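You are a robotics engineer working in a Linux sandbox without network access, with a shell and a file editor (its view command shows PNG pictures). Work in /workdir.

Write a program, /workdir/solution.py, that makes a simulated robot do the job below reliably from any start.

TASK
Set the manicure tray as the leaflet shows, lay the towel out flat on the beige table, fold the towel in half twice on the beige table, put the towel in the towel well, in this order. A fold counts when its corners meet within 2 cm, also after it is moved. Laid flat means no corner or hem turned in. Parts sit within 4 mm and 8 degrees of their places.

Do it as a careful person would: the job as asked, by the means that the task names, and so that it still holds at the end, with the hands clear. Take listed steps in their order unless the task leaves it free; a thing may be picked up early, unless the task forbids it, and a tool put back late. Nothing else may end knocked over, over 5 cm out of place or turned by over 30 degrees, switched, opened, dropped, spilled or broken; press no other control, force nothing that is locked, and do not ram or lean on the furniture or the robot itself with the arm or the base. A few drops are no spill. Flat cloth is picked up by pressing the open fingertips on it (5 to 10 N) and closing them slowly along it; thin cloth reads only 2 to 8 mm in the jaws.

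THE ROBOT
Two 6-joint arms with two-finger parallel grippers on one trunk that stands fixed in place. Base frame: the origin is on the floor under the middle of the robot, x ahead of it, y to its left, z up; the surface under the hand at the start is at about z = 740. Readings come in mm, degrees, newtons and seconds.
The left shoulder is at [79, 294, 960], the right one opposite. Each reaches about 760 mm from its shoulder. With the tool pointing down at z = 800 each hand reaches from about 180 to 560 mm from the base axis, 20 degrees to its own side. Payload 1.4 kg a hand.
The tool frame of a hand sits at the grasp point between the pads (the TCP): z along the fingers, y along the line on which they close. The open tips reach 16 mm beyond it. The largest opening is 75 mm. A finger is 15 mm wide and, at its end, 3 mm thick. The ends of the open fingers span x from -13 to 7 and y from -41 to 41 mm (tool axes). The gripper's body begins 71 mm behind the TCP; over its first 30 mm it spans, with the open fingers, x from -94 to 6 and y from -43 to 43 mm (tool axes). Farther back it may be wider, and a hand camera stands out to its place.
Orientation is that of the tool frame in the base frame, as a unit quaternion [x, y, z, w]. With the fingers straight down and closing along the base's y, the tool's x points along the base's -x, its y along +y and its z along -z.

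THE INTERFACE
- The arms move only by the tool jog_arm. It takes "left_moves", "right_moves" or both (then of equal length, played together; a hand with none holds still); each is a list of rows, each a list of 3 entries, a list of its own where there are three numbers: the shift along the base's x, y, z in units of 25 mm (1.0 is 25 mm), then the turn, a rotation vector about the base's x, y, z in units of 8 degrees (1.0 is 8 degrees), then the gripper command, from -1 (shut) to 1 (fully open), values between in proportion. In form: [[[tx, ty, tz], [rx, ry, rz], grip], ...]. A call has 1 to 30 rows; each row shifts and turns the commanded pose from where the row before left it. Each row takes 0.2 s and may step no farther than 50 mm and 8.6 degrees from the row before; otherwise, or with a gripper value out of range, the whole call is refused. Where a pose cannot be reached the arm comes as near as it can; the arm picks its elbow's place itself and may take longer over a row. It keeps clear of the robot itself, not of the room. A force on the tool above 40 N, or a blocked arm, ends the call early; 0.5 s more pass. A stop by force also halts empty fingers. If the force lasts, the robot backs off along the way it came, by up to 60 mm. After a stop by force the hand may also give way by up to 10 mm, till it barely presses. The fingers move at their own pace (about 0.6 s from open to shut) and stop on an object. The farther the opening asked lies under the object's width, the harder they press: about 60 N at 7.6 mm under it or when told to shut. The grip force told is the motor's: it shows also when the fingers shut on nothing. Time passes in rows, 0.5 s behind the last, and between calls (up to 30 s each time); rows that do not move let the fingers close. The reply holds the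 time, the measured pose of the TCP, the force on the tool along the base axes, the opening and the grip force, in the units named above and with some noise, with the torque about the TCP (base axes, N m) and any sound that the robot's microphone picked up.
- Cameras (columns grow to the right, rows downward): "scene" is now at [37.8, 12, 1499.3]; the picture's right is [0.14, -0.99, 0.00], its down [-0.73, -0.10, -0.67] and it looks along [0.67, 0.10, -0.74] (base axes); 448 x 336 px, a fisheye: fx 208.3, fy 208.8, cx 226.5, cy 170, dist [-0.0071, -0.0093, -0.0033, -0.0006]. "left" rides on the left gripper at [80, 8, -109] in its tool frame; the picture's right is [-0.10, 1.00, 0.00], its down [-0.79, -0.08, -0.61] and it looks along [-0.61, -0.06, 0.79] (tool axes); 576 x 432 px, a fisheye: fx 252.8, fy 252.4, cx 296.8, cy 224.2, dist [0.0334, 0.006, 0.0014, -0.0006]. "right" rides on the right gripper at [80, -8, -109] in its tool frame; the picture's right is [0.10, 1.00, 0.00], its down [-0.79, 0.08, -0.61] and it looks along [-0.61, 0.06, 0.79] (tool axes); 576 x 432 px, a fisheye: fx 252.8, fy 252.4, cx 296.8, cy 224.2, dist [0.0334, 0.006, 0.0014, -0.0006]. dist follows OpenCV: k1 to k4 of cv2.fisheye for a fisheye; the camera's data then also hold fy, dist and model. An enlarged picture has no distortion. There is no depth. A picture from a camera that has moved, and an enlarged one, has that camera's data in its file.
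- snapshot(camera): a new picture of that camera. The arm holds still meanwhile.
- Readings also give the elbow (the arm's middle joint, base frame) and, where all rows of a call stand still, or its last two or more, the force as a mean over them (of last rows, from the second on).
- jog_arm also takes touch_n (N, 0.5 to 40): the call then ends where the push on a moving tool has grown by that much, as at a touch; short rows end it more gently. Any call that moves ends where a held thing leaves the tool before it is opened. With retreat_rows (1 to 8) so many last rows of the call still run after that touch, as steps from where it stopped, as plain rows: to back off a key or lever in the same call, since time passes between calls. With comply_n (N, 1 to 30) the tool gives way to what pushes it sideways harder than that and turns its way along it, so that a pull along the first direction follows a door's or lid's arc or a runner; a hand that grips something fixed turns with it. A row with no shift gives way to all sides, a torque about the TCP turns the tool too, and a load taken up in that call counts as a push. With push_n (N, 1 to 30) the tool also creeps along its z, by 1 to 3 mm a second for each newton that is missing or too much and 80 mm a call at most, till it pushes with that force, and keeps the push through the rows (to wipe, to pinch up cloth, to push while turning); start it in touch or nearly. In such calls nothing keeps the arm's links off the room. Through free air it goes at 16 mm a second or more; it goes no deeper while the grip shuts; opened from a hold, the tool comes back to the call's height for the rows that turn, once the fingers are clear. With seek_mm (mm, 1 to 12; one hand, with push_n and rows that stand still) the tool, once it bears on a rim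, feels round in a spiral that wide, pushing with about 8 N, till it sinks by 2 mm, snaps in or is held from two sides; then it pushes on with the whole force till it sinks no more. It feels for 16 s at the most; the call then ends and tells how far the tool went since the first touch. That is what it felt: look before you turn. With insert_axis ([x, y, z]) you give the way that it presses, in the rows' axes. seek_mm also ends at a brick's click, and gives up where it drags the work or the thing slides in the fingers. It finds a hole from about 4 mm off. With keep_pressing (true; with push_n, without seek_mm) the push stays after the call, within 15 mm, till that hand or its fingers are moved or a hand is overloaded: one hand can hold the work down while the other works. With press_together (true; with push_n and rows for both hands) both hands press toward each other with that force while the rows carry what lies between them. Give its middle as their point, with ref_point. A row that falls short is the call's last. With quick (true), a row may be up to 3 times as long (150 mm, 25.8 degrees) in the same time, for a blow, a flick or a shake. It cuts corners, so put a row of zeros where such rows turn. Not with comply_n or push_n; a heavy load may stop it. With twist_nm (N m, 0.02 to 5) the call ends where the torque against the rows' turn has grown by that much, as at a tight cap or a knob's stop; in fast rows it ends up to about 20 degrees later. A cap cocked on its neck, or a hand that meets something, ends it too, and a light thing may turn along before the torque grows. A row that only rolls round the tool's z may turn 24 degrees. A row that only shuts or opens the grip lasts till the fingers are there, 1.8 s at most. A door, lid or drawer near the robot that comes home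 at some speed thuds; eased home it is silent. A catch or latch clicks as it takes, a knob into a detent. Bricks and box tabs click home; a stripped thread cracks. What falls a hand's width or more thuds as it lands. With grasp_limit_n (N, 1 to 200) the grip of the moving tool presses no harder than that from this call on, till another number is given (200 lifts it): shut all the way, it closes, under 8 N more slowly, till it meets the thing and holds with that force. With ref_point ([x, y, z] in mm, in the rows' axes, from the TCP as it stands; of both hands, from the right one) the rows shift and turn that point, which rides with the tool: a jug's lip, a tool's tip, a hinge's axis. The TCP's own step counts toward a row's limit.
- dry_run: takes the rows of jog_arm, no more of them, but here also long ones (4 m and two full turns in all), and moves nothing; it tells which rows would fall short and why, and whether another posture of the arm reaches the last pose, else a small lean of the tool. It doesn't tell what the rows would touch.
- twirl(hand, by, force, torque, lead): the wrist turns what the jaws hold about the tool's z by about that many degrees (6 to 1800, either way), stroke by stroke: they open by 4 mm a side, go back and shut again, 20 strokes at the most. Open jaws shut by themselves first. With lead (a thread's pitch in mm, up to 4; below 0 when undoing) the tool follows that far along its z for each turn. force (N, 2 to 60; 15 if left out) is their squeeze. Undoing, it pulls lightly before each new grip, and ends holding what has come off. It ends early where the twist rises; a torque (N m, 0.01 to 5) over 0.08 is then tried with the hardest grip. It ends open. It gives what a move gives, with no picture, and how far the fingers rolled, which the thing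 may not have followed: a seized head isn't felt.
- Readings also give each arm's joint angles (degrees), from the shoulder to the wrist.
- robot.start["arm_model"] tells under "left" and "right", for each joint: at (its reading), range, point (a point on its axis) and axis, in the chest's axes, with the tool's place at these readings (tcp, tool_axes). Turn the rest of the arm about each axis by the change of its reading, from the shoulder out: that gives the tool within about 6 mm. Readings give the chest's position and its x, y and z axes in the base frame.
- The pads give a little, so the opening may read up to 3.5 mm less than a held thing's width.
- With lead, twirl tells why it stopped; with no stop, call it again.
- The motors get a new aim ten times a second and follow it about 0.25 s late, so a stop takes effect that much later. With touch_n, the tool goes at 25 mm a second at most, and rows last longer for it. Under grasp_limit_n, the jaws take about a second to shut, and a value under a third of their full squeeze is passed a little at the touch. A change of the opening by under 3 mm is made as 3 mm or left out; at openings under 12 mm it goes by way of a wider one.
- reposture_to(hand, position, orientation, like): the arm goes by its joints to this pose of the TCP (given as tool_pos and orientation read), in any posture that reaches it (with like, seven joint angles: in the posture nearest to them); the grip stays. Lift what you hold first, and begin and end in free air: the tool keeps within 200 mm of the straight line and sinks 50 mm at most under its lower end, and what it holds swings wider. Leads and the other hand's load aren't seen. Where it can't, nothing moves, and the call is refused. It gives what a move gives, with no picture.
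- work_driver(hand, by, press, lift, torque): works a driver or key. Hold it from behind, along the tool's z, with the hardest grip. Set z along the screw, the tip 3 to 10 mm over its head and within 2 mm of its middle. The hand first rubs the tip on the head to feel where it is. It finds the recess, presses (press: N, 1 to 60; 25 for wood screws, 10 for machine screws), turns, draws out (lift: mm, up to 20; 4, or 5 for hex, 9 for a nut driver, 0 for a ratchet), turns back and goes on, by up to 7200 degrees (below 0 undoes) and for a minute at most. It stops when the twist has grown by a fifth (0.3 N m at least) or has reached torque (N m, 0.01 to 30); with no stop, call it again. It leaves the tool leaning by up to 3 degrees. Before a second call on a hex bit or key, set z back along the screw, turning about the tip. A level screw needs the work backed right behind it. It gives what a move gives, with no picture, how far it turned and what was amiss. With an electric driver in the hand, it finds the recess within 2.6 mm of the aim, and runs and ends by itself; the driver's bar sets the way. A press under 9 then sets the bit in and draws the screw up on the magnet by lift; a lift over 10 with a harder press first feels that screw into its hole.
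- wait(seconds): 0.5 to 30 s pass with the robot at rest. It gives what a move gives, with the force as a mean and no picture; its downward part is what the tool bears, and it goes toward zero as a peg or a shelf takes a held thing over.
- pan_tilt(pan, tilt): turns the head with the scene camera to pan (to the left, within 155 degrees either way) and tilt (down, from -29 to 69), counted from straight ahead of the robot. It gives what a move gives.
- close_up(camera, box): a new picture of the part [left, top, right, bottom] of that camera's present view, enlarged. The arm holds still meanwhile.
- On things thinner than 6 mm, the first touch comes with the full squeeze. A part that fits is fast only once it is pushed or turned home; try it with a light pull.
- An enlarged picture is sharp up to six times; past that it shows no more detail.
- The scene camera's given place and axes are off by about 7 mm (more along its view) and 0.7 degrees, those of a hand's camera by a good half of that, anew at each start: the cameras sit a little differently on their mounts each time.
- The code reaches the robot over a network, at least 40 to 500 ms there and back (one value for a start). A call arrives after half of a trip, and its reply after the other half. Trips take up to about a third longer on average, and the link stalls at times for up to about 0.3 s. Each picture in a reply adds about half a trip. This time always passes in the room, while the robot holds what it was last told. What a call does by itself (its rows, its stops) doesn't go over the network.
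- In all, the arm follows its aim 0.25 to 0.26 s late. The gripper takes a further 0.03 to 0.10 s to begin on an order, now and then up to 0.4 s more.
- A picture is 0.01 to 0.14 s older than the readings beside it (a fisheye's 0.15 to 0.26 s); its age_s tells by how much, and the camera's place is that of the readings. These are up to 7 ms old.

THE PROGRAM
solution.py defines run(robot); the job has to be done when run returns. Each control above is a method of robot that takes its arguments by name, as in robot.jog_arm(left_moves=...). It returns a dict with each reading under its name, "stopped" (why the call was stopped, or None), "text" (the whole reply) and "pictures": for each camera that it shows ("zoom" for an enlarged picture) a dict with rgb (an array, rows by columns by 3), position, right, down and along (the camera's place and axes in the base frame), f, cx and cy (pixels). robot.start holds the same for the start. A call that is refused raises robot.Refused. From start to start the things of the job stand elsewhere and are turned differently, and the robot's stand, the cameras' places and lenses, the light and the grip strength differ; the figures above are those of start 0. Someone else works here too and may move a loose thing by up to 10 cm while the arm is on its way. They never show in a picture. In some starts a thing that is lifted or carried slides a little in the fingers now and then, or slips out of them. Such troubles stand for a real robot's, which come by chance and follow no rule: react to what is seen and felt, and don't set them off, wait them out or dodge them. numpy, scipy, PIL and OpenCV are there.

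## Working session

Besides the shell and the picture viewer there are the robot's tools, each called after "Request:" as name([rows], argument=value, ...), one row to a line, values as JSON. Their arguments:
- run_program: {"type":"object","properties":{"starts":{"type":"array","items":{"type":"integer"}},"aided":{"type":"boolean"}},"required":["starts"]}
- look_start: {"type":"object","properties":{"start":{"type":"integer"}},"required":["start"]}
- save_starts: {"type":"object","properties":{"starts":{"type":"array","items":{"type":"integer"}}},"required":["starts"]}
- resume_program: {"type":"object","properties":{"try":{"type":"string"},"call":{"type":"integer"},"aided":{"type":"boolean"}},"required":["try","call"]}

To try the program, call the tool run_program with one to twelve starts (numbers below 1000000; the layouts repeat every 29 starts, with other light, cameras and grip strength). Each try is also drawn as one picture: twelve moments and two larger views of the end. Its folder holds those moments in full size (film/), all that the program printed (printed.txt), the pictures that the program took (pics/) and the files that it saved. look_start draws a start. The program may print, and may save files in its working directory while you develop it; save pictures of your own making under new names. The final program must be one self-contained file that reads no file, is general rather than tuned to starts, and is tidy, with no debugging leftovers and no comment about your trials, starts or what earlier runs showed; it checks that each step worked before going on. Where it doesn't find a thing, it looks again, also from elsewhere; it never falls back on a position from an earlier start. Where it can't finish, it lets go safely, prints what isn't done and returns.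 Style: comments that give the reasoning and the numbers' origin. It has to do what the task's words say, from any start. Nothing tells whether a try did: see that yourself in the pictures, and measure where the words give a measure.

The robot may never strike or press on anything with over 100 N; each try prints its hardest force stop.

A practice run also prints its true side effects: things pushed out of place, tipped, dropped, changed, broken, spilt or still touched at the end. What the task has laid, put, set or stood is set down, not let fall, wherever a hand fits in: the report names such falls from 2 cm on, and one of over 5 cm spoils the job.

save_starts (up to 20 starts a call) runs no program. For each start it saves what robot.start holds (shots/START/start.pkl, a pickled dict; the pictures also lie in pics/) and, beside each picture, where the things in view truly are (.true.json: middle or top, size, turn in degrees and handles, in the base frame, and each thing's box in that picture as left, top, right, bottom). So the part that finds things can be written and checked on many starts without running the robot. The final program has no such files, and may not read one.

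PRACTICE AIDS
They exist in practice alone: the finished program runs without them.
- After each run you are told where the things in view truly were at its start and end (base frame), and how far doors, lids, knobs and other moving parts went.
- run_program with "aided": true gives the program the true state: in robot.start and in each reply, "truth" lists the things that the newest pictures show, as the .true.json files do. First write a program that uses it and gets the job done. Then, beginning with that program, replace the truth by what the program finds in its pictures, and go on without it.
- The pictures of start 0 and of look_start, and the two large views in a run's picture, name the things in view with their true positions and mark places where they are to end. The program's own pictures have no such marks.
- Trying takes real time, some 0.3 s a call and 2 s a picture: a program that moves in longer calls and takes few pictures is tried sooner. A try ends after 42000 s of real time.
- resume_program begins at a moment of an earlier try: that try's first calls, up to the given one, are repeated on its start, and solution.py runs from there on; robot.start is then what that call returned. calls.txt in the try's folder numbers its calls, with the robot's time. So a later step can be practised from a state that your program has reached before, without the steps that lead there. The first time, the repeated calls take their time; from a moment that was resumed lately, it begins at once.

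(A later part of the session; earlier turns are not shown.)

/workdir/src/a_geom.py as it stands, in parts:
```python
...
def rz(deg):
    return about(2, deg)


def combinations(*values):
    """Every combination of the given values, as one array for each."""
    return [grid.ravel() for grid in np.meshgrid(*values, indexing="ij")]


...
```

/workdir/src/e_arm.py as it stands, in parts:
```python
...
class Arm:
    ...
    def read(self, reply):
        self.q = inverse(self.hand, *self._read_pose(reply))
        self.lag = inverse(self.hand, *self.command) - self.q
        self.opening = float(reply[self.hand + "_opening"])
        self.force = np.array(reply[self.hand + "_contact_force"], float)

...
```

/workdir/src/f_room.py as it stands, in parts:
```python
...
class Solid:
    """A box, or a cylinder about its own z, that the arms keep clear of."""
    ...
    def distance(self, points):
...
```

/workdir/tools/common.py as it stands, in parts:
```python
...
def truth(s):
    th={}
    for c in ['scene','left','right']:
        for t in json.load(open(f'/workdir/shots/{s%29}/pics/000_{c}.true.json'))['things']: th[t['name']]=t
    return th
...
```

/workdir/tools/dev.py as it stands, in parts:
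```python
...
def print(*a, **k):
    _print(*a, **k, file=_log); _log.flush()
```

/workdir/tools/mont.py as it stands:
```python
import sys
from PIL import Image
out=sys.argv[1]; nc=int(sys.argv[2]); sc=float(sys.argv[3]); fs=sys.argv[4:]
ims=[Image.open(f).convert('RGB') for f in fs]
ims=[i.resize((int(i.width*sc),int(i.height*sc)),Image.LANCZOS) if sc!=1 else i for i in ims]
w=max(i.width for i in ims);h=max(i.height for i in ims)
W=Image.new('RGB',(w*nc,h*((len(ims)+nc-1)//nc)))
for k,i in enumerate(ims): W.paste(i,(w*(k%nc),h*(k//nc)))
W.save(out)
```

```bash
cd /workdir && cat exp17.py; echo -----; cat tools/devcloth.py; echo ----; cat tools/dev.py; echo ----; cat tools/build.py; echo; cat st.sh; sed -n '/def folds/,$p' exp16.py
```

```text
def run(robot):
    robot=Counted(robot); rig=load_cal(robot); T=Towel(rig); H=T.hands; a,b=T.left,T.right; tell_stops(rig)
    true_solids(rig,robot); h=T.home(); spy(robot,T,False)
    var={254:'a',197:'b',305:'a',357:'b',259:'c',300:'c',221:'d',268:'d'}[round(robot.truth['towel']['own_corners'][2][0])]; print('var',var,'home',h)
    try:
        o=T.look(); A=max(o.tips(),key=lambda t:np.linalg.norm(t.xy-o.middle)+30*t.crisp)
        ring=o.stretch(A.index+1,A.index)[::-1]; d=np.linalg.norm(ring-A.xy,axis=1); k=np.argmax(d>(205 if var=='c' else 232)); Pp=ring[k]; n=-left_of(unit(Pp-A.xy))
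        if var=='b':
            k=np.argmax((ring-A.xy)@unit(-n+unit(Pp-A.xy))); T.take_tip(a,Tip(o,(A.index-k)%len(ring)),30)
        elif var=='d': H.take(a,Pp+22*n,n,60,2,20)
        else: H.take(a,Pp+35*n,n,60,2,20)
        try: H.take(b,A.xy+DEPTH*A.hems[1]+INSET*A.hems[0],A.hems[1],DEPTH+14,1,30)
        except Trouble as e: print(e); T.take_tip(b,A,70)
        span=min(np.linalg.norm(H.holding(a)-H.holding(b)),212); print('span',span); hang=295
        H.carry(T.lift(),22); T.carry_edge(span,[(60,hang+45),(-5,hang+45)],24,settle=True); film(rig,'hang'); print(corners(robot,rig).astype(int).tolist())
        far,end=(min(hang,T.reach(h[1]+INSET,r)-h[0]) for r in (730,675))
        T.carry_edge(span,[(10,hang-15),(far-20,hang+5-far+20),(end-20,16)],16,down=True); H.let_go({b:AHEAD,a:AHEAD},40.0,0.0); T.last='turn '+var
        o=T.look(); e=T.near_edge(o)
        if e:
            T.lay_toward(*e); T.last='toward'; o=T.look(); print('flat',T.is_flat(o),o.rectangle()[2])
    except Trouble as e: print('TROUBLE',e)
-----
def show(robot,rig,tag,zoom=True):
    rig.overview(); t=robot.truth['towel']; c=np.array(t['own_corners'])
    if zoom:
        m=np.array(t['centre'],float); rig.close_view(m+np.array([[-200,-200,0],[200,200,0],[-200,200,0],[200,-200,0]]))
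    print(tag,'call',robot.n,'t',robot.t,c.astype(int).tolist(),'open',t['lies_open'],'top',t['top_z'],'sides',np.linalg.norm(c-np.roll(c,-1,0),axis=1).astype(int))
    return np.array([mine(rig,robot,p) for p in c])
def mine(rig,robot,p):
    t=robot.truth['manicure tray']; return rz(rig.tray[2]-t['yaw'])@(np.array(p,float)-[t['centre'][0],t['centre'][1],0])+[rig.tray[0],rig.tray[1],0]
def P(*a): return np.array(a,float)
def pinch(a,xy,R,opening=38,force=5,z=757):
    g=np.r_[xy[:2],z+40]; g0=opening/37.5-1
    a.through([(g+[0,0,50],R),(g,R)],grip=g0); a.settle(g,R,mm=2,tries=2)
    a.through([(np.r_[g[:2],z],R)],step=8,still=1)
    base=a.q+a.lag; d=a.pressing([0,0,-force])
    a._send([base+d*.5,base+d,base+d]+[base+d]*10,[g0]*3+list(np.linspace(g0,-1,8))+[-1,-1]); print('pinch',a.pose()[0],a.force,a.opening)
def load_cal(robot):
    rig=Rig(robot)
    for l,r,fix,head,tray in CALS:
        if np.linalg.norm(np.r_[l,r]-np.r_[robot.start['left_tool_pos'],robot.start['right_tool_pos']])<3:
            for a,f in zip(rig.arms.values(),fix): a.set_fix(np.array(f))
            rig.head_fix=tuple(np.array(h) for h in head); robot.pan_tilt(pan=0,tilt=60)
            rig.rest_both()
            rig.overview(); rig.set_tray(np.array(tray)); rig.find_table(); return rig
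    rig.calibrate(); checkpoint(robot,'cal',rig)
    pickle.dump((robot.start['left_tool_pos'],robot.start['right_tool_pos'],[a.fix for a in rig.arms.values()],rig.head_fix,rig.tray),open('cal.pkl','wb'))
    return rig
_n=[0]
def seen(robot,T,tag,o=None):
    o=o or T.look(); t=robot.truth['towel']; c=np.array([mine(T.rig,robot,p) for p in t['own_corners']])
    print(tag,'call',robot.n,'t',int(robot.t),c.astype(int).tolist(),'open',t['lies_open'],'top',t['top_z'],'sides',np.linalg.norm(c-np.roll(c,-1,0),axis=1).astype(int),'area',int(o.area/100))
    im=T.plan.rgb.copy(); px=lambda p: tuple(T.plan.to_px(p).round().astype(int).tolist())
    for t in o.tips(): cv2.line(im,px(t.xy-4*t.inward),px(t.xy-16*t.inward),(0,255,0) if t.crisp else (255,255,0),2)
    for k,p in enumerate(c): cv2.circle(im,px(p),3+3*k,(255,0,0),1)
    im=np.ascontiguousarray(im.transpose(1,0,2)[::-1,::-1]); im=cv2.resize(im,None,fx=.7,fy=.7,interpolation=cv2.INTER_AREA); cv2.putText(im,tag,(3,14),0,.5,(255,255,255),1)
    _n[0]+=1; cv2.imwrite('t%02d.png'%_n[0],im[...,::-1]); pickle.dump((T.plan.rgb,T.plan.low,o.points,c),open('t%02d.pkl'%_n[0],'wb'))
    return o,c
def corners(robot,rig): return np.array([mine(rig,robot,p) for p in robot.truth['towel']['own_corners']])
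def rescue(T,e):
    print(' TROUBLE',e)
    for a in (T.left,T.right):
        p,R=a.pose()
        if p[2]<1150:
            a.jaws(40)
            try: a.through([(p+40*UP,R)])
            except Trouble: pass
def true_solids(rig,robot):
    for n,t in robot.truth.items():
        if n in ('manicure tray','towel','beige table','towel well') or 'centre' not in t: continue
        c=mine(rig,robot,t['centre']); s=np.array(t['size'])/2
        if t.get('tilt',0)>5: s[:]=s.max()
        rig.room.solids[n]=Solid(c,rz(t['yaw']),s)
    R,p=tray_pose(rig.tray)
    for n,h in dict(lotion=99,cleanser=84,block=85,file=110,cup=42,jar=44,pot=36,pusher=112).items():
        x,y,r,_=HOLES[n]; rig.room.solids['set '+n]=Solid(p+R@[x,y,6+h/2],R,[r+2,r+2,h/2],True)
def film(rig,tag):
    v=rig.overview(); im=cv2.resize(v.rgb[90:336,60:300],None,fx=1.5,fy=1.5,interpolation=cv2.INTER_CUBIC); cv2.putText(im,tag,(3,14),0,.5,(255,255,255),1)
    _n[0]+=1; cv2.imwrite('t%02d.png'%_n[0],im[...,::-1])
def fences(a,b): m=at((a[:2]+b[:2])/2,0); return (m,unit(at(a[:2]-b[:2],0))),(m,unit(at(b[:2]-a[:2],0)))
def handpic(a,tag,size=60):
    v=a.look(); p,R=a.pose(); z=a.look_closely(v,p+R[:,2]*14+np.array([[size,0,0],[-size,0,0],[0,size,0],[0,-size,0]]),0)
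    im=cv2.resize(z.rgb,(380,380),interpolation=cv2.INTER_AREA); cv2.putText(im,tag,(3,14),0,.5,(255,255,255),1)
    _n[0]+=1; cv2.imwrite('t%02d.png'%_n[0],im[...,::-1])

def spy(robot,T,pics=True):
    look=T.look; H=T.hands; pinch=H.pinch; k=[0]
    def look2():
        o=look(); seen(robot,T,str(getattr(T,'last',None)),o); k[0]+=1; checkpoint(robot,'%d'%robot.n,T.rig); return o
    def pinch2(a,p,*args):
        w=pinch(a,p,*args); print(' pinch',a.hand,p.xy,'L',p.layers,'op',p.opening,'cost %.0f yaw %.0f tilt %.0f'%(p.cost,direction(p.R[:,1])-90,math.degrees(math.acos(min(1,-p.R[2,2])))),'->',w)
        if pics and p.layers: handpic(a,'%s L%d %.1f'%(a.hand,p.layers,w))
        return w
    T.look=look2; H.pinch=pinch2
def blockers(rig,arm,q,op=50,lim=45):
    C,r=arm_shapes(arm,[q],op); c=C[0,0]; out={n:(round((s.distance(c)-r).min()),int((s.distance(c)-r).argmin())) for n,s in list(rig.room.solids.items())+[('body%d'%k,b) for k,b in enumerate(rig.room.body)] if (s.distance(c)-r).min()<lim}
    g=gaps_between((C,r),rig.room.other_arm(arm))[0]
    if g<lim: out['arm']=round(g)
    return out
def tell_stops(rig):
    global drive
    d=drive
    def drive(plans,**k):
        try: d(plans,**k)
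        except Trouble as e:
            print('  STOP',str(e)[:150],[(a.hand,a.joints().round().tolist(),blockers(rig,a,a.joints(),a.opening)) for a in rig.arms.values()]); raise
----


# ---- development only
import pickle, base64, sys
np.set_printoptions(precision=1, suppress=True, linewidth=170)
class Counted:
    def __init__(s, robot, n=0):
        s._r = robot; s.n = n; s.start = robot.start; s.Refused = robot.Refused; s.truth = {}; s.t=0
        s._note(robot.start)
    def _note(s, r):
        for t in (r.get('truth') or []): s.truth[t['name']] = t
        s.t = r.get('time_s', s.t)
    def __getattr__(s, name):
        if name.startswith('_'): raise AttributeError(name)
        def f(**kw):
            s.n += 1
            r = getattr(s._r, name)(**kw); s._note(r); s.last = r
            return r
        return f
class _P(pickle.Pickler):
    def persistent_id(s, o): return 'robot' if isinstance(o, Counted) else None
    def reducer_override(s, o):
        if type(o).__module__ not in ('builtins', 'numpy') and not isinstance(o, type) and type(o).__name__ in globals() and hasattr(o, '__dict__'):
            return (str, ('',)) if False else NotImplemented
        return NotImplemented
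def flat(o, memo):
    if isinstance(o, Counted): return ('@robot',)
    if id(o) in memo: return ('@ref', id(o))
    if type(o).__name__ in globals() and hasattr(o, '__dict__'):
        memo[id(o)] = o
        return ('@obj', type(o).__name__, id(o), {k: flat(v, memo) for k, v in o.__dict__.items()})
    if isinstance(o, dict): return {k: flat(v, memo) for k, v in o.items()}
    if isinstance(o, list): return [flat(v, memo) for v in o]
    if isinstance(o, tuple): return ('@tup', [flat(v, memo) for v in o])
    return o
def unflat(o, robot, memo):
    if isinstance(o, tuple):
        if o[0] == '@robot': return robot
        if o[0] == '@ref': return memo[o[1]]
        if o[0] == '@tup': return tuple(unflat(v, robot, memo) for v in o[1])
        x = object.__new__(globals()[o[1]]); memo[o[2]] = x
        for k, v in o[3].items(): x.__dict__[k] = unflat(v, robot, memo)
        return x
    if isinstance(o, dict): return {k: unflat(v, robot, memo) for k, v in o.items()}
    if isinstance(o, list): return [unflat(v, robot, memo) for v in o]
    return o
def checkpoint(robot, name, obj):
    pickle.dump((robot.n, flat(obj, {})), open('ck_%s.pkl' % name, 'wb'))
def restore(robot):
    import zlib
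    n, o = pickle.loads(zlib.decompress(base64.b64decode(STATE)))
    robot.n = n
    return unflat(o, robot, {})
_log = open('log.txt', 'w')
_print = print
def print(*a, **k):
    _print(*a, **k, file=_log); _log.flush()
----
import sys,glob,zlib,base64
# build.py experiment.py [checkpoint.pkl]
s=''.join(open(f).read() for f in sorted(glob.glob('/workdir/src/[a-y]_*.py')))+open('/workdir/tools/dev.py').read()
s+='\nSTATE=%r\n'%(base64.b64encode(zlib.compress(open(sys.argv[2],'rb').read())) if len(sys.argv)>2 else None)
s+=open(sys.argv[1]).read()
compile(s,'solution.py','exec')
open('/workdir/solution.py','w').write(s)
import symtable,builtins
top=symtable.symtable(s,'s','exec'); names={x.get_name() for x in top.get_symbols() if x.is_assigned() or x.is_imported() or x.is_namespace()}|set(dir(builtins))
def walk(t):
    for x in t.get_symbols():
        if x.is_global() and x.is_referenced() and x.get_name() not in names: print('UNDEFINED',x.get_name(),'in',t.get_name())
    for c in t.get_children(): walk(c)
walk(top)

#!/bin/bash
# st.sh [cols] [scale] [glob]: logs and own pictures of the latest batch
cd /workdir; n=$(ls runs | tail -1 | cut -c1-3); date; for d in runs/${n}_*; do echo "== $d"; grep -v '^DBG calib' $d/log.txt | cut -c1-${W:-220} | tail -${L:-40}; tail -3 $d/printed.txt; done; python tools/mont.py v/m.png ${1:-6} ${2:-0.7} $(ls runs/${n}_*/${3:-t*}.png)
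def folds(robot,rig,T,o):
    H=T.hands; a,b=T.left,T.right; dep=DEPTH
    span=T.take_edge(*T.near_edge(o)); hang=335-dep
    H.carry(T.lift(),22); T.carry_edge(span,[(0,hang+25)],24,settle=True)
    T.carry_edge(span,[(25,hang-10),(195,hang-172),(dep+50,45)],14,down=True)
    for arm in (b,a): handpic(arm,'fold '+arm.hand,120)
    c=corners(robot,rig); print('before',c.astype(int).tolist()); lo=np.argsort(c[:,2])[:2]; r,l=sorted(c[lo,:2].tolist(),key=lambda p:p[1]); r,l=np.array(r),np.array(l)
    e=unit(l-r); n=-left_of(e)
    H.carry({b:[at(r+dep*n+15*e,754)],a:[at(l+dep*n-15*e,754)]},step=10,last={b:closing_along(n),a:closing_along(n)})
    H.let_go({b:-n,a:-n}); T.last='fold1'
    o=T.look(); mid,n,(L,W)=o.rectangle(); e=left_of(n); d2=dep+4
    H.take(a,mid+(W/2-d2)*e,-e,d2+14,2,10)
    p=lambda s,z: at(mid+s*e,z)
    H.carry({a:[p(W/2-d2-8,790),p(0,740+W/2-d2+8),p(-W/2+d2+20,790),p(-W/2+d2,760)]},step=12,last={a:closing_along(e)}); handpic(a,'fold2',120)
    H.let_go({a:-e}); T.last='fold2'
    o=T.look(); mid,n,(L,W)=o.rectangle(); e=left_of(n); d4=dep+10
    H.take(a,mid+(-W/2+d4)*e,e,d4+12,4,10)
    H.carry({a:[p(-W/2+d4+10,800),p(-W/2+d4+60,890)]},step=12); handpic(a,'hang',120); print(corners(robot,rig).astype(int).tolist(),a.opening)
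    H.carry({a:[p(-W/2+d4+60,840),p(-W/2+d4,765)]},step=12,last={a:closing_along(e)}); H.let_go({a:-e},60); T.last='moved'; T.look()
```

View /workdir/start0/pics/000_scene.png

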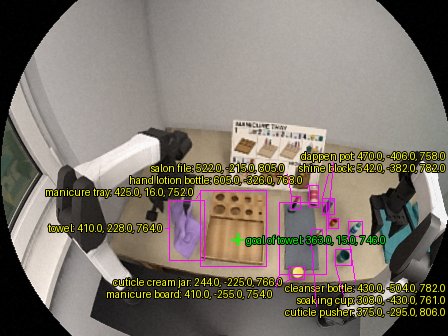

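```bash
cd /workdir && cat tools/mock.py; cat tools/common.py; ls runs | tail -30; for d in runs/026_* runs/027_*; do echo == $d; cut -c1-200 $d/log.txt; done; python tools/mont.py v/m.png 8 0.55 $(ls runs/026_*/t*.png)
```

```text
# kinematic stand-in for smoke tests: python tools/mock.py START
import sys,os,pickle,runpy,numpy as np
exec(open('/workdir/tools/common.py').read())
class Mock:
    class Refused(Exception): pass
    def __init__(s,n):
        s.start=pickle.load(open(f'/workdir/shots/{n}/start.pkl','rb')); s.start['truth']=list(truth(n).values()); s.t=0
        s.pose={h:(np.array(s.start[h+'_tool_pos']),Rotation.from_quat(s.start[h+'_orientation']).as_matrix()) for h in SIDE}; s.op={h:75. for h in SIDE}
    def rep(s):
        r=dict(s.start); r['time_s']=s.t
        for h in SIDE: r[h+'_tool_pos']=s.pose[h][0].tolist(); r[h+'_orientation']=Rotation.from_matrix(s.pose[h][1]).as_quat().tolist(); r[h+'_opening']=max(5.5,s.op[h])
        return r
    def jog_arm(s,**k):
        for h in SIDE:
            rows=k.get(h+'_moves') or []; assert len(rows)<=30
            for t,w,g in rows:
                assert np.linalg.norm(t)<=2 and np.linalg.norm(w)*8<=8.6 and -1<=g<=1
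                p,R=s.pose[h]; s.pose[h]=(p+25*np.array(t),rot(np.radians(8*np.array(w)))@R); s.op[h]=(g+1)*37.5
        s.t+=.5+.2*max(len(k.get(h+'_moves') or []) for h in SIDE); return s.rep()
    def snapshot(s,camera): return dict(pictures={camera:s.start['pictures'][camera]})
    def close_up(s,camera,box):
        pic=s.start['pictures'][camera]; v=View(pic); m=[(box[0]+box[2])/2,(box[1]+box[3])/2]; z=v.rays(np.array(m)); x=unit(np.cross(v.R[:,1],z)); y=np.cross(z,x)
        f=224/math.tan((box[2]-box[0])/2/v.f[0]); u,w=np.meshgrid(np.arange(448)-223.5,np.arange(448)-223.5)
        rgb=cv2.remap(v.rgb,v.project(v.p+u[...,None]*x+w[...,None]*y+f*z).astype(np.float32),None,cv2.INTER_CUBIC)
        return dict(pictures={'zoom':dict(rgb=rgb,position=v.p,right=x,down=y,along=z,f=f,cx=223.5,cy=223.5)})
    def __getattr__(s,n): return lambda **k: s.rep()
os.makedirs('/tmp/mock',exist_ok=True); os.chdir('/tmp/mock')
try: runpy.run_path('/workdir/solution.py')['run'](Mock(int(sys.argv[1])))
finally: print(open('log.txt').read()[-int(os.environ.get('N',2500)):])
import sys,pickle,json,glob,os
for f in sorted(glob.glob('/workdir/src/[a-y]_*.py')): exec(compile(open(f).read(),f,'exec'))
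np.set_printoptions(precision=2,suppress=True,linewidth=170)
from PIL import Image
def loadpic(png):
    d=json.load(open(png[:-4]+'.json')); d['rgb']=np.array(Image.open(png).convert('RGB')); return d
def save(name,img): Image.fromarray(np.ascontiguousarray(img).astype(np.uint8)).save('/workdir/v/'+name+'.png')
def truth(s):
    th={}
    for c in ['scene','left','right']:
        for t in json.load(open(f'/workdir/shots/{s%29}/pics/000_{c}.true.json'))['things']: th[t['name']]=t
    return th
def montage(ims,nc):
    h=max(i.shape[0] for i in ims); w=max(i.shape[1] for i in ims)
    W=np.zeros((h*((len(ims)+nc-1)//nc),w*nc,3),np.uint8)
    for k,i in enumerate(ims): W[h*(k//nc):h*(k//nc)+i.shape[0],w*(k%nc):w*(k%nc)+i.shape[1]]=i if i.ndim==3 else i[...,None]
    return W
020_start0
020_start7
021_start0
021_start2
021_start25
021_start7
022_start0
023_start0
023_start2
023_start21
023_start25
023_start27
023_start7
024_start0
025_start0
025_start2
025_start21
025_start25
025_start27
025_start7
026_start0
026_start11
026_start16
026_start19
026_start2
026_start21
026_start25
026_start26
027_start0
027_start2
== runs/026_start0
var a home [248.  164.3]
None call 7 t 8 [[505, 284, 744], [421, 230, 743], [256, 173, 750], [459, 294, 762]] open 0.28 top 810.0 sides [100 174 236  50] area 247
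 pinch left [475.1 265. ] L 2 op 60.0 cost 0 yaw 31 tilt 0 -> 8.6
 pinch right [302.2 172.5] L 1 op 54.0 cost 5 yaw 68 tilt 20 -> 6.4
span 204.890824622194
[[236, 413, 965], [259, 362, 851], [248, 176, 1068], [247, 393, 1064]]
turn a call 27 t 84 [[419, 396, 765], [322, 341, 743], [499, 165, 756], [529, 401, 774]] open 0.48 top 783.0 sides [112 250 238 110] area 425
== runs/026_start11
DBG calib 24 [0.6 0.6 1.2 0.4 0.6 0.7 0.8 0.7 3.  0.8 1.6 2.4 1.5 0.5 1.2 0.8 0.8 0.5 1.4 0.9 1.4 1.5 1.7 1.1] [428.9  37.  169.9] [429.8  28.6 168.7]
var c home [242.  249.9]
None call 85 t 135 [[503, 319, 744], [416, 265, 743], [258, 216, 747], [458, 348, 747]] open 0.29 top 809.0 sides [102 165 239  54] area 247
 pinch left [448.6 308.6] L 2 op 60.0 cost 0 yaw 36 tilt 0 -> 8.4
 pinch right [304.6 217.6] L 1 op 54.0 cost 11 yaw 71 tilt 30 -> 6.8
span 176.49706472375394
[[307, 518, 801], [249, 294, 767], [238, 274, 1060], [236, 487, 1095]]
  STOP the arm stopped: stopped in row 16 (left hand): the force on the tool passed its limit at 40 N (the readings are from after the stop); the commanded p [('left', [34.0, -10.0, 26.0, -43.0, -2.0,
TROUBLE the arm stopped: stopped in row 16 (left hand): the force on the tool passed its limit at 40 N (the readings are from after the stop); the commanded pose is now the measured one
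== runs/026_start16
DBG calib 24 [1.4 0.6 0.8 1.2 0.5 0.6 0.9 0.5 0.5 1.2 0.4 0.9 4.1 1.1 0.3 0.7 2.3 1.  1.5 1.1 1.9 1.2 0.9 1.3] [415.    0.6 -77.7] [411.4  -7.8 -79.2]
var d home [240.  185.9]
None call 86 t 132 [[488, 348, 745], [394, 319, 743], [214, 315, 751], [440, 373, 752]] open 0.28 top 806.0 sides [ 97 180 233  54] area 238
 pinch left [449.3 355. ] L 2 op 60.0 cost 0 yaw 15 tilt 0 -> 2.3
 pinch right [262.3 309.2] L 1 op 54.0 cost 37 yaw 80 tilt 44 -> 3.0
span 199.04469317993642
[[271, 446, 777], [228, 213, 766], [237, 209, 1069], [227, 397, 1079]]
turn d call 107 t 206 [[252, 416, 743], [255, 187, 747], [500, 185, 751], [537, 397, 755]] open 0.77 top 771.0 sides [229 245 214 285] area 656
 pinch left [264.7 399.8] L 0 op 48.0 cost 0 yaw -38 tilt 0 -> 7.2
 pinch right [297.5 205.8] L 1 op 54.0 cost 5 yaw -265 tilt 20 -> 7.2
toward call 126 t 285 [[247, 414, 743], [239, 182, 743], [571, 193, 750], [542, 448, 747]] open 0.94 top 762.0 sides [232 332 257 296] area 815
flat False [338.2 262.5]
== runs/026_start19
DBG calib 24 [1.2 1.  1.  0.5 0.3 0.5 0.3 0.6 0.4 1.1 0.2 0.2 1.1 1.6 0.5 0.9 0.6 0.3 0.9 0.6 0.2 2.4 1.3 1.1] [428.3 -24.9 -96.9] [435.3 -22.3 -97. ]
var c home [240.  147.8]
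None call 85 t 155 [[557, 359, 744], [466, 313, 743], [297, 266, 758], [510, 377, 754]] open 0.29 top 808.0 sides [101 175 239  51] area 256
 pinch left [498.1 338.3] L 2 op 60.0 cost 0 yaw 29 tilt 0 -> 0.0
 pinch left [502.5 330.4] L 2 op 69.0 cost 0 yaw 29 tilt 0 -> 4.0
 pinch right [342.2 259. ] L 1 op 54.0 cost 18 yaw 55 tilt 38 -> 4.0
span 180.7587406654474
[[319, 402, 796], [232, 190, 784], [235, 176, 1070], [253, 381, 1091]]
turn c call 113 t 255 [[276, 393, 743], [260, 163, 743], [584, 173, 750], [553, 409, 746]] open 0.85 top 766.0 sides [230 324 238 277] area 732
 pinch left [296.6 374.1] L 1 op 54.0 cost 0 yaw -89 tilt 0 -> 6.8
 pinch right [300.9 178.5] L 1 op 54.0 cost 5 yaw -269 tilt 20 -> 4.0
toward call 131 t 334 [[266, 384, 743], [258, 141, 743], [589, 176, 749], [543, 431, 746]] open 0.93 top 763.0 sides [243 332 259 280] area 790
flat False [338.9 261.6]
== runs/026_start2
var b home [240. 150.]
None call 7 t 9 [[465, 215, 745], [364, 184, 743], [189, 192, 755], [416, 223, 757]] open 0.28 top 811.0 sides [105 175 229  50] area 238
 pinch left [439.3 209. ] L 0 op 48.0 cost 0 yaw 69 tilt 0 -> 7.8
the right hand cannot get at the cloth
  STOP the arm stopped: row 6 (row 6: the arm would meet the robot's body; short by 11.0 mm and 2.0 degrees) [('left', [-7.0, 43.0, 10.0, -50.0, -0.0, 76.0], {'arm': 36}), ('right', [64.0, 64.0, -31.0
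TROUBLE the arm stopped: row 6 (row 6: the arm would meet the robot's body; short by 11.0 mm and 2.0 degrees)
== runs/026_start21
var a home [240.  264.7]
None call 7 t 9 [[559, 359, 745], [464, 320, 743], [293, 300, 750], [511, 380, 749]] open 0.28 top 807.0 sides [102 172 232  52] area 242
 pinch left [526.6 351.7] L 2 op 60.0 cost 0 yaw 21 tilt 0 -> 2.7
 pinch right [341.8 301.7] L 1 op 54.0 cost 26 yaw 71 tilt 44 -> 4.2
span 199.46958643330362
[[320, 511, 822], [240, 308, 768], [239, 269, 1058], [228, 486, 1049]]
TROUBLE no clear way to carry the cloth
== runs/026_start25
var b home [300.  183.5]
None call 7 t 9 [[619, 299, 744], [532, 251, 743], [360, 204, 747], [575, 312, 763]] open 0.29 top 808.0 sides [ 99 177 240  50] area 266
 pinch left [595.9 296.8] L 0 op 48.0 cost 4 yaw -109 tilt 10 -> 12.4
  STOP the arm stopped: row 11 (row 11: the arm would meet the other arm; short by 18.0 mm and 1.0 degrees) [('left', [-7.0, 73.0, -48.0, -25.0, 10.0, -102.0], {'arm': 23}), ('right', [53.0, 45.0, -11
the arm stopped: row 11 (row 11: the arm would meet the other arm; short by 18.0 mm and 1.0 degrees)
  STOP the arm stopped: row 1 (row 1: the arm would meet the other arm; short by 8.0 mm and 2.0 degrees) [('left', [-7.0, 73.0, -48.0, -25.0, 10.0, -102.0], {'arm': 26}), ('right', [53.0, 45.0, -10.0,
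TROUBLE the arm stopped: row 1 (row 1: the arm would meet the other arm; short by 8.0 mm and 2.0 degrees)
== runs/026_start26
DBG calib 24 [0.5 0.7 1.1 0.6 1.2 1.1 0.6 0.1 0.4 1.5 0.8 0.8 0.7 0.4 0.3 0.7 1.  1.2 0.4 1.2 0.7 1.9 0.4 1.2] [424.1   1.5 -79.3] [433.9   4.7 -79.7]
var d home [240.  183.3]
None call 85 t 150 [[510, 255, 744], [424, 202, 743], [256, 152, 753], [465, 266, 765]] open 0.28 top 808.0 sides [101 175 238  50] area 255
 pinch left [472.1 247.2] L 2 op 60.0 cost 0 yaw 29 tilt 0 -> 0.0
 pinch left [476.5 239.3] L 2 op 69.0 cost 0 yaw 29 tilt 0 -> 2.7
 pinch right [301.2 147.5] L 1 op 54.0 cost 5 yaw 63 tilt 20 -> 4.1
span 200.497479443353
[[287, 402, 757], [224, 210, 775], [238, 195, 1060], [235, 410, 1089]]
  STOP the arm stopped: stopped in row 16 (left hand): the force on the tool passed its limit at 45 N (the readings are from after the stop); the commanded p [('left', [36.0, -2.0, 16.0, -22.0, -11.0,
TROUBLE the arm stopped: stopped in row 16 (left hand): the force on the tool passed its limit at 45 N (the readings are from after the stop); the commanded pose is now the measured one
== runs/027_start0
700
== runs/027_start2
700
```

View /workdir/v/m.png

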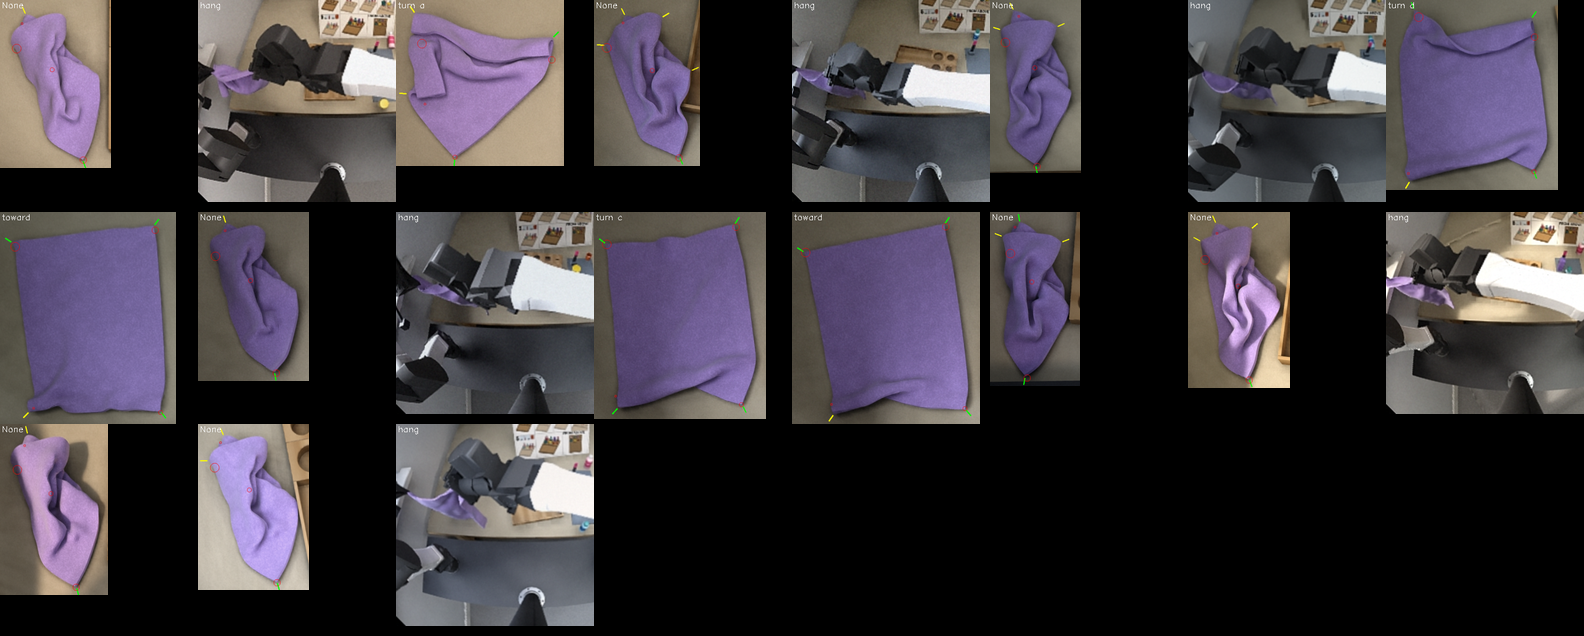

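```bash
cd /workdir && cat > /tmp/site.py <<'E'
exec(open('/workdir/tools/common.py').read())
t=truth(0); print(t.keys()); print({k:v for k,v in t['beige table'].items() if k!='box'} if 'beige table' in t else None)
E
python /tmp/site.py; head -c 2500 v/all.txt
```

```text
dict_keys(['manicure tray', 'hand lotion bottle', 'cleanser bottle', 'shine block', 'salon file', 'soaking cup', 'cuticle cream jar', 'dappen pot', 'cuticle pusher', 'towel', 'beige table', 'towel well', 'manicure board'])
{'name': 'beige table', 'top': [627.0, -390.0, 740.0], 'size': [1830.0, 825.0], 'yaw': -90.0}
--- 0
   beige table {top: [627, -390, 740], size: [1830, 825], yaw: -90}
   cleanser bottle {centre: [430, -504, 782], size: [30, 30, 84], yaw: 74, tilt: 0, foot_top_z: [740, 824]}
   cuticle cream jar {centre: [244, -225, 766], size: [42, 42, 44], yaw: -176, tilt: 17, foot_top_z: [739, 794]}
   cuticle pusher {centre: [375, -295, 806], size: [12, 12, 112], yaw: -90, tilt: 0, foot_top_z: [750, 862]}
   dappen pot {centre: [470, -406, 758], size: [31, 29, 36], yaw: 161, tilt: 0, foot_top_z: [740, 776]}
   hand lotion bottle {centre: [605, -326, 768], size: [36, 36, 99], yaw: -117, tilt: 76, foot_top_z: [733, 804]}
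   manicure board {centre: [410, -255, 754], size: [140, 300, 28], yaw: -90, tilt: 0, foot_top_z: [740, 768]}
   manicure tray {centre: [425, 16, 752], size: [230, 310, 24], yaw: -89, tilt: 0, foot_top_z: [740, 764]}
   salon file {centre: [522, -215, 805], size: [16, 4, 110], yaw: -90, tilt: 3, foot_top_z: [750, 860]}
   shine block {centre: [542, -382, 782], size: [25, 25, 85], yaw: 152, tilt: 0, foot_top_z: [740, 825]}
   soaking cup {centre: [308, -430, 761], size: [49, 47, 42], yaw: -95, tilt: 0, foot_top_z: [740, 782]}
   towel {centre: [410, 228, 764], top_z: 810, own_corners: [[500, 294, 744], [417, 238, 743], [254, 177, 750], [454, 303, 762]], lies_open: 0.28}
   towel well {top: [363, 15, 746], size: [218, 174], yaw: -89}
--- 1
   beige table {top: [627, -440, 740], size: [1830, 825], yaw: -90}
   cleanser bottle {centre: [348, -471, 782], size: [30, 30, 84], yaw: -127, tilt: 0, foot_top_z: [740, 824]}
   cuticle cream jar {centre: [515, -491, 762], size: [42, 42, 44], yaw: 22, tilt: 0, foot_top_z: [740, 784]}
   cuticle pusher {centre: [379, -332, 806], size: [12, 12, 112], yaw: -88, tilt: 0, foot_top_z: [750, 862]}
   dappen pot {centre: [458, -296, 766], size: [31, 29, 36], yaw: -3, tilt: 0, foot_top_z: [748, 784]}
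   hand lotion bottle {centre: [468, -427, 758], size: [36, 36, 99], yaw: 4, tilt: 90, foot_top_z: [737, 778]}
   manicure board {centre: [413, -290, 754], size: [140, 300, 28], yaw: -88, tilt: 0, foot_top_z: [740, 768]}
   manicure tray {centre: [385, -49, 752], size: [230, 310, 24], yaw: -91, tilt: 0, foot_top_z: [740, 764]}
   salon file {centre: [524, -246, 805], size: [16, 4, 110], yaw: -88, tilt: 2, foot_top_z: [750, 860]}
   shine block {centre: [304, -408, 782], size: [25, 25, 85], yaw: -79, tilt: 0, foot_top_z: [740, 825]}
   soaking cup {centre: [529, -316, 769], size: [49, 47, 42], yaw: 127, tilt: 0, foot_top_z:
```

```bash
cd /workdir && cat > /tmp/site_an.py <<'E'
exec(open('/workdir/tools/common.py').read())
for s in range(29):
    t=truth(s); tr=t['manicure tray']; tb=t.get('beige table') or t['beige table']
    front=tb['top'][0]-412; side=tb['top'][1]+915
    R=rz(tr['yaw']+90); c=np.array(tr['centre'],float)
    # size 230x310 with yaw -89 -> holes far
    tray=Solid([c[0],c[1],740],rz(tr['yaw']),[115,155,24])
    if s==0: print(tray.distance(np.array([[425,131,745.],[580,16,745]])))
    tray=Solid([c[0],c[1],740],rz(tr['yaw']),[115,155,24]) if abs(tray.distance(np.array([[425,131,745.]]))[0])<5 or True else None
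    x,y,a=combinations(np.arange(190,340,5.),np.arange(0,330,4.),np.arange(-40,21,2.5))
    A=rz(a); o=np.c_[x,y,np.full(len(x),745.)]
    P=lambda u,v: o+A[...,0]*u+A[...,1]*v
    out=[]
    for tr_half in ([115,155],[155,115]):
        pass
    tray=Solid([c[0],c[1],740],rz(tr['yaw']+90),[155,115,24]) if False else tray
    rim=np.min([tray.distance(P(u,0)) for u in range(0,361,20)]+[tray.distance(P(u,v)) for u in (0,360) for v in range(0,261,20)],0)
    cs=np.array([P(0,0),P(0,260),P(332,0),P(332,260)])
    fr=cs[...,0].min(0)-max(front,195); wl=side-cs[...,1].max(0)
    sh=np.array([60,-300.])
    far=740-np.linalg.norm(P(360,15)[:,:2]-sh,axis=1); near=650-np.linalg.norm(P(40,15)[:,:2]-sh,axis=1)
    ok=(rim>10)&(fr>10)&(wl>8)
    sc=np.where(ok,np.minimum(far,0)+2*np.minimum(near,0)+0.5*np.minimum(rim-20,0)+0.5*np.minimum(fr-25,0)+0.3*np.minimum(wl-45,0)-0.2*np.abs(a),-1e9)
    k=sc.argmax(); k0=np.where(a==0,sc,-1e9).argmax()
    print(s,'front %d side %d tray'%(front,side),c[:2],tr['yaw'],'| best x%d y%d a%.0f far %d near %d rim %d fr %d wl %d'%(x[k],y[k],a[k],far[k],near[k],rim[k],fr[k],wl[k]),'| a=0 far %d near %d'%(far[k0],near[k0]), 'towel',t['towel']['own_corners'][2][:2],t['towel']['own_corners'][0][:2])
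E
python /tmp/site_an.py
```

```text
[-0.02 -0.02]
0 front 215 side 525 tray [425.  16.] -89.0 | best x240 y156 a0 far 23 near 130 rim 22 fr 25 wl 109 | a=0 far 23 near 130 towel [254.0, 177.0] [500.0, 294.0]
1 front 215 side 475 tray [385. -49.] -91.0 | best x240 y92 a0 far 63 near 187 rim 23 fr 25 wl 123 | a=0 far 63 near 187 towel [319.0, 156.0] [572.0, 256.0]
2 front 165 side 425 tray [395. -58.] -5.0 | best x225 y124 a0 far 55 near 165 rim 18 fr 30 wl 41 | a=0 far 55 near 165 towel [197.0, 188.0] [473.0, 206.0]
3 front 265 side 475 tray [488. -43.] -84.0 | best x290 y108 a0 far 14 near 148 rim 20 fr 25 wl 107 | a=0 far 14 near 148 towel [331.0, 70.0] [540.0, 233.0]
4 front 215 side 525 tray [420.   2.] 10.0 | best x240 y220 a-5 far 1 near 74 rim 23 fr 25 wl 45 | a=0 far 0 near 97 towel [290.0, 164.0] [526.0, 285.0]
5 front 215 side 425 tray [424. -66.] 158.0 | best x245 y136 a0 far 32 near 145 rim 17 fr 30 wl 29 | a=0 far 32 near 145 towel [314.0, 137.0] [565.0, 207.0]
6 front 216 side 525 tray [431.  30.] 102.0 | best x240 y208 a-2 far -1 near 83 rim 19 fr 24 wl 57 | a=0 far 0 near 97 towel [254.0, 142.0] [484.0, 286.0]
7 front 215 side 525 tray [424.  35.] -157.0 | best x240 y252 a-5 far -20 near 44 rim 12 fr 25 wl 13 | a=0 far -25 near 62 towel [372.0, 165.0] [599.0, 310.0]
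8 front 215 side 425 tray [437. -94.] -85.0 | best x240 y56 a0 far 84 near 218 rim 21 fr 25 wl 109 | a=0 far 84 near 218 towel [312.0, 89.0] [582.0, 144.0]
9 front 265 side 475 tray [417. -14.] -173.0 | best x285 y204 a-10 far 0 near 72 rim 12 fr 20 wl 14 | a=0 far -12 near 104 towel [315.0, 148.0] [539.0, 299.0]
10 front 215 side 425 tray [421. -88.] -79.0 | best x240 y76 a0 far 73 near 201 rim 23 fr 25 wl 89 | a=0 far 73 near 201 towel [325.0, 166.0] [583.0, 252.0]
11 front 215 side 525 tray [427.  31.] 169.0 | best x240 y236 a-8 far 2 near 61 rim 17 fr 25 wl 31 | a=0 far -10 near 78 towel [259.0, 213.0] [506.0, 312.0]
12 front 165 side 475 tray [358. -25.] -49.0 | best x230 y180 a0 far 14 near 112 rim 19 fr 35 wl 35 | a=0 far 14 near 112 towel [291.0, 167.0] [523.0, 302.0]
13 front 265 side 425 tray [429. -88.] 179.0 | best x290 y92 a0 far 23 near 161 rim 23 fr 25 wl 73 | a=0 far 23 near 161 towel [322.0, 187.0] [578.0, 265.0]
14 front 165 side 475 tray [397.  20.] -97.0 | best x230 y172 a0 far 20 near 119 rim 20 fr 35 wl 43 | a=0 far 20 near 119 towel [194.0, 164.0] [426.0, 312.0]
15 front 265 side 475 tray [456. -40.] -102.0 | best x290 y128 a0 far 2 near 131 rim 23 fr 25 wl 87 | a=0 far 2 near 131 towel [313.0, 115.0] [532.0, 274.0]
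16 front 215 side 525 tray [414.  -6.] -79.0 | best x240 y160 a0 far 20 near 126 rim 23 fr 25 wl 105 | a=0 far 20 near 126 towel [221.0, 313.0] [495.0, 340.0]
17 front 265 side 525 tray [458. -15.] -104.0 | best x290 y160 a-5 far 1 near 106 rim 23 fr 25 wl 105 | a=0 far 0 near 122 towel [298.0, 131.0] [535.0, 265.0]
18 front 215 side 425 tray [425. -77.] -103.0 | best x240 y92 a0 far 63 near 187 rim 22 fr 25 wl 73 | a=0 far 63 near 187 towel [302.0, 109.0] [563.0, 184.0]
19 front 215 side 525 tray [430. -27.] -97.0 | best x240 y128 a0 far 41 near 155 rim 23 fr 25 wl 137 | a=0 far 41 near 155 towel [300.0, 265.0] [560.0, 357.0]
20 front 165 side 475 tray [403. -81.] -90.0 | best x220 y56 a0 far 101 near 228 rim 22 fr 25 wl 159 | a=0 far 101 near 228 towel [236.0, 285.0] [501.0, 276.0]
21 front 216 side 525 tray [425.  67.] 172.0 | best x230 y256 a-5 far -16 near 44 rim 11 fr 14 wl 9 | a=0 far -33 near 49 towel [305.0, 295.0] [572.0, 350.0]
22 front 215 side 525 tray [429.   1.] -78.0 | best x240 y168 a0 far 15 near 119 rim 22 fr 25 wl 97 | a=0 far 15 near 119 towel [244.0, 303.0] [507.0, 364.0]
23 front 215 side 425 tray [ 447. -110.] 94.0 | best x240 y36 a0 far 95 near 235 rim 21 fr 25 wl 129 | a=0 far 95 near 235 towel [320.0, 69.0] [543.0, 227.0]
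24 front 216 side 525 tray [421. -14.] -96.0 | best x245 y140 a0 far 30 near 142 rim 23 fr 29 wl 125 | a=0 far 30 near 142 towel [260.0, 285.0] [523.0, 262.0]
25 front 266 side 475 tray [508. -10.] -1.0 | best x280 y168 a-2 far -5 near 102 rim 10 fr 14 wl 47 | a=0 far -9 near 108 towel [357.0, 207.0] [613.0, 309.0]
26 front 215 side 525 tray [434.  -7.] -80.0 | best x240 y156 a0 far 23 near 130 rim 23 fr 25 wl 109 | a=0 far 23 near 130 towel [268.0, 146.0] [524.0, 246.0]
27 front 265 side 575 tray [474.  87.] 167.0 | best x280 y300 a-12 far -46 near -10 rim 10 fr 15 wl 21 | a=0 far -92 near 3 towel [395.0, 209.0] [618.0, 357.0]
28 front 165 side 475 tray [366. -61.] -75.0 | best x220 y112 a0 far 67 near 178 rim 22 fr 25 wl 103 | a=0 far 67 near 178 towel [246.0, 63.0] [430.0, 266.0]
```

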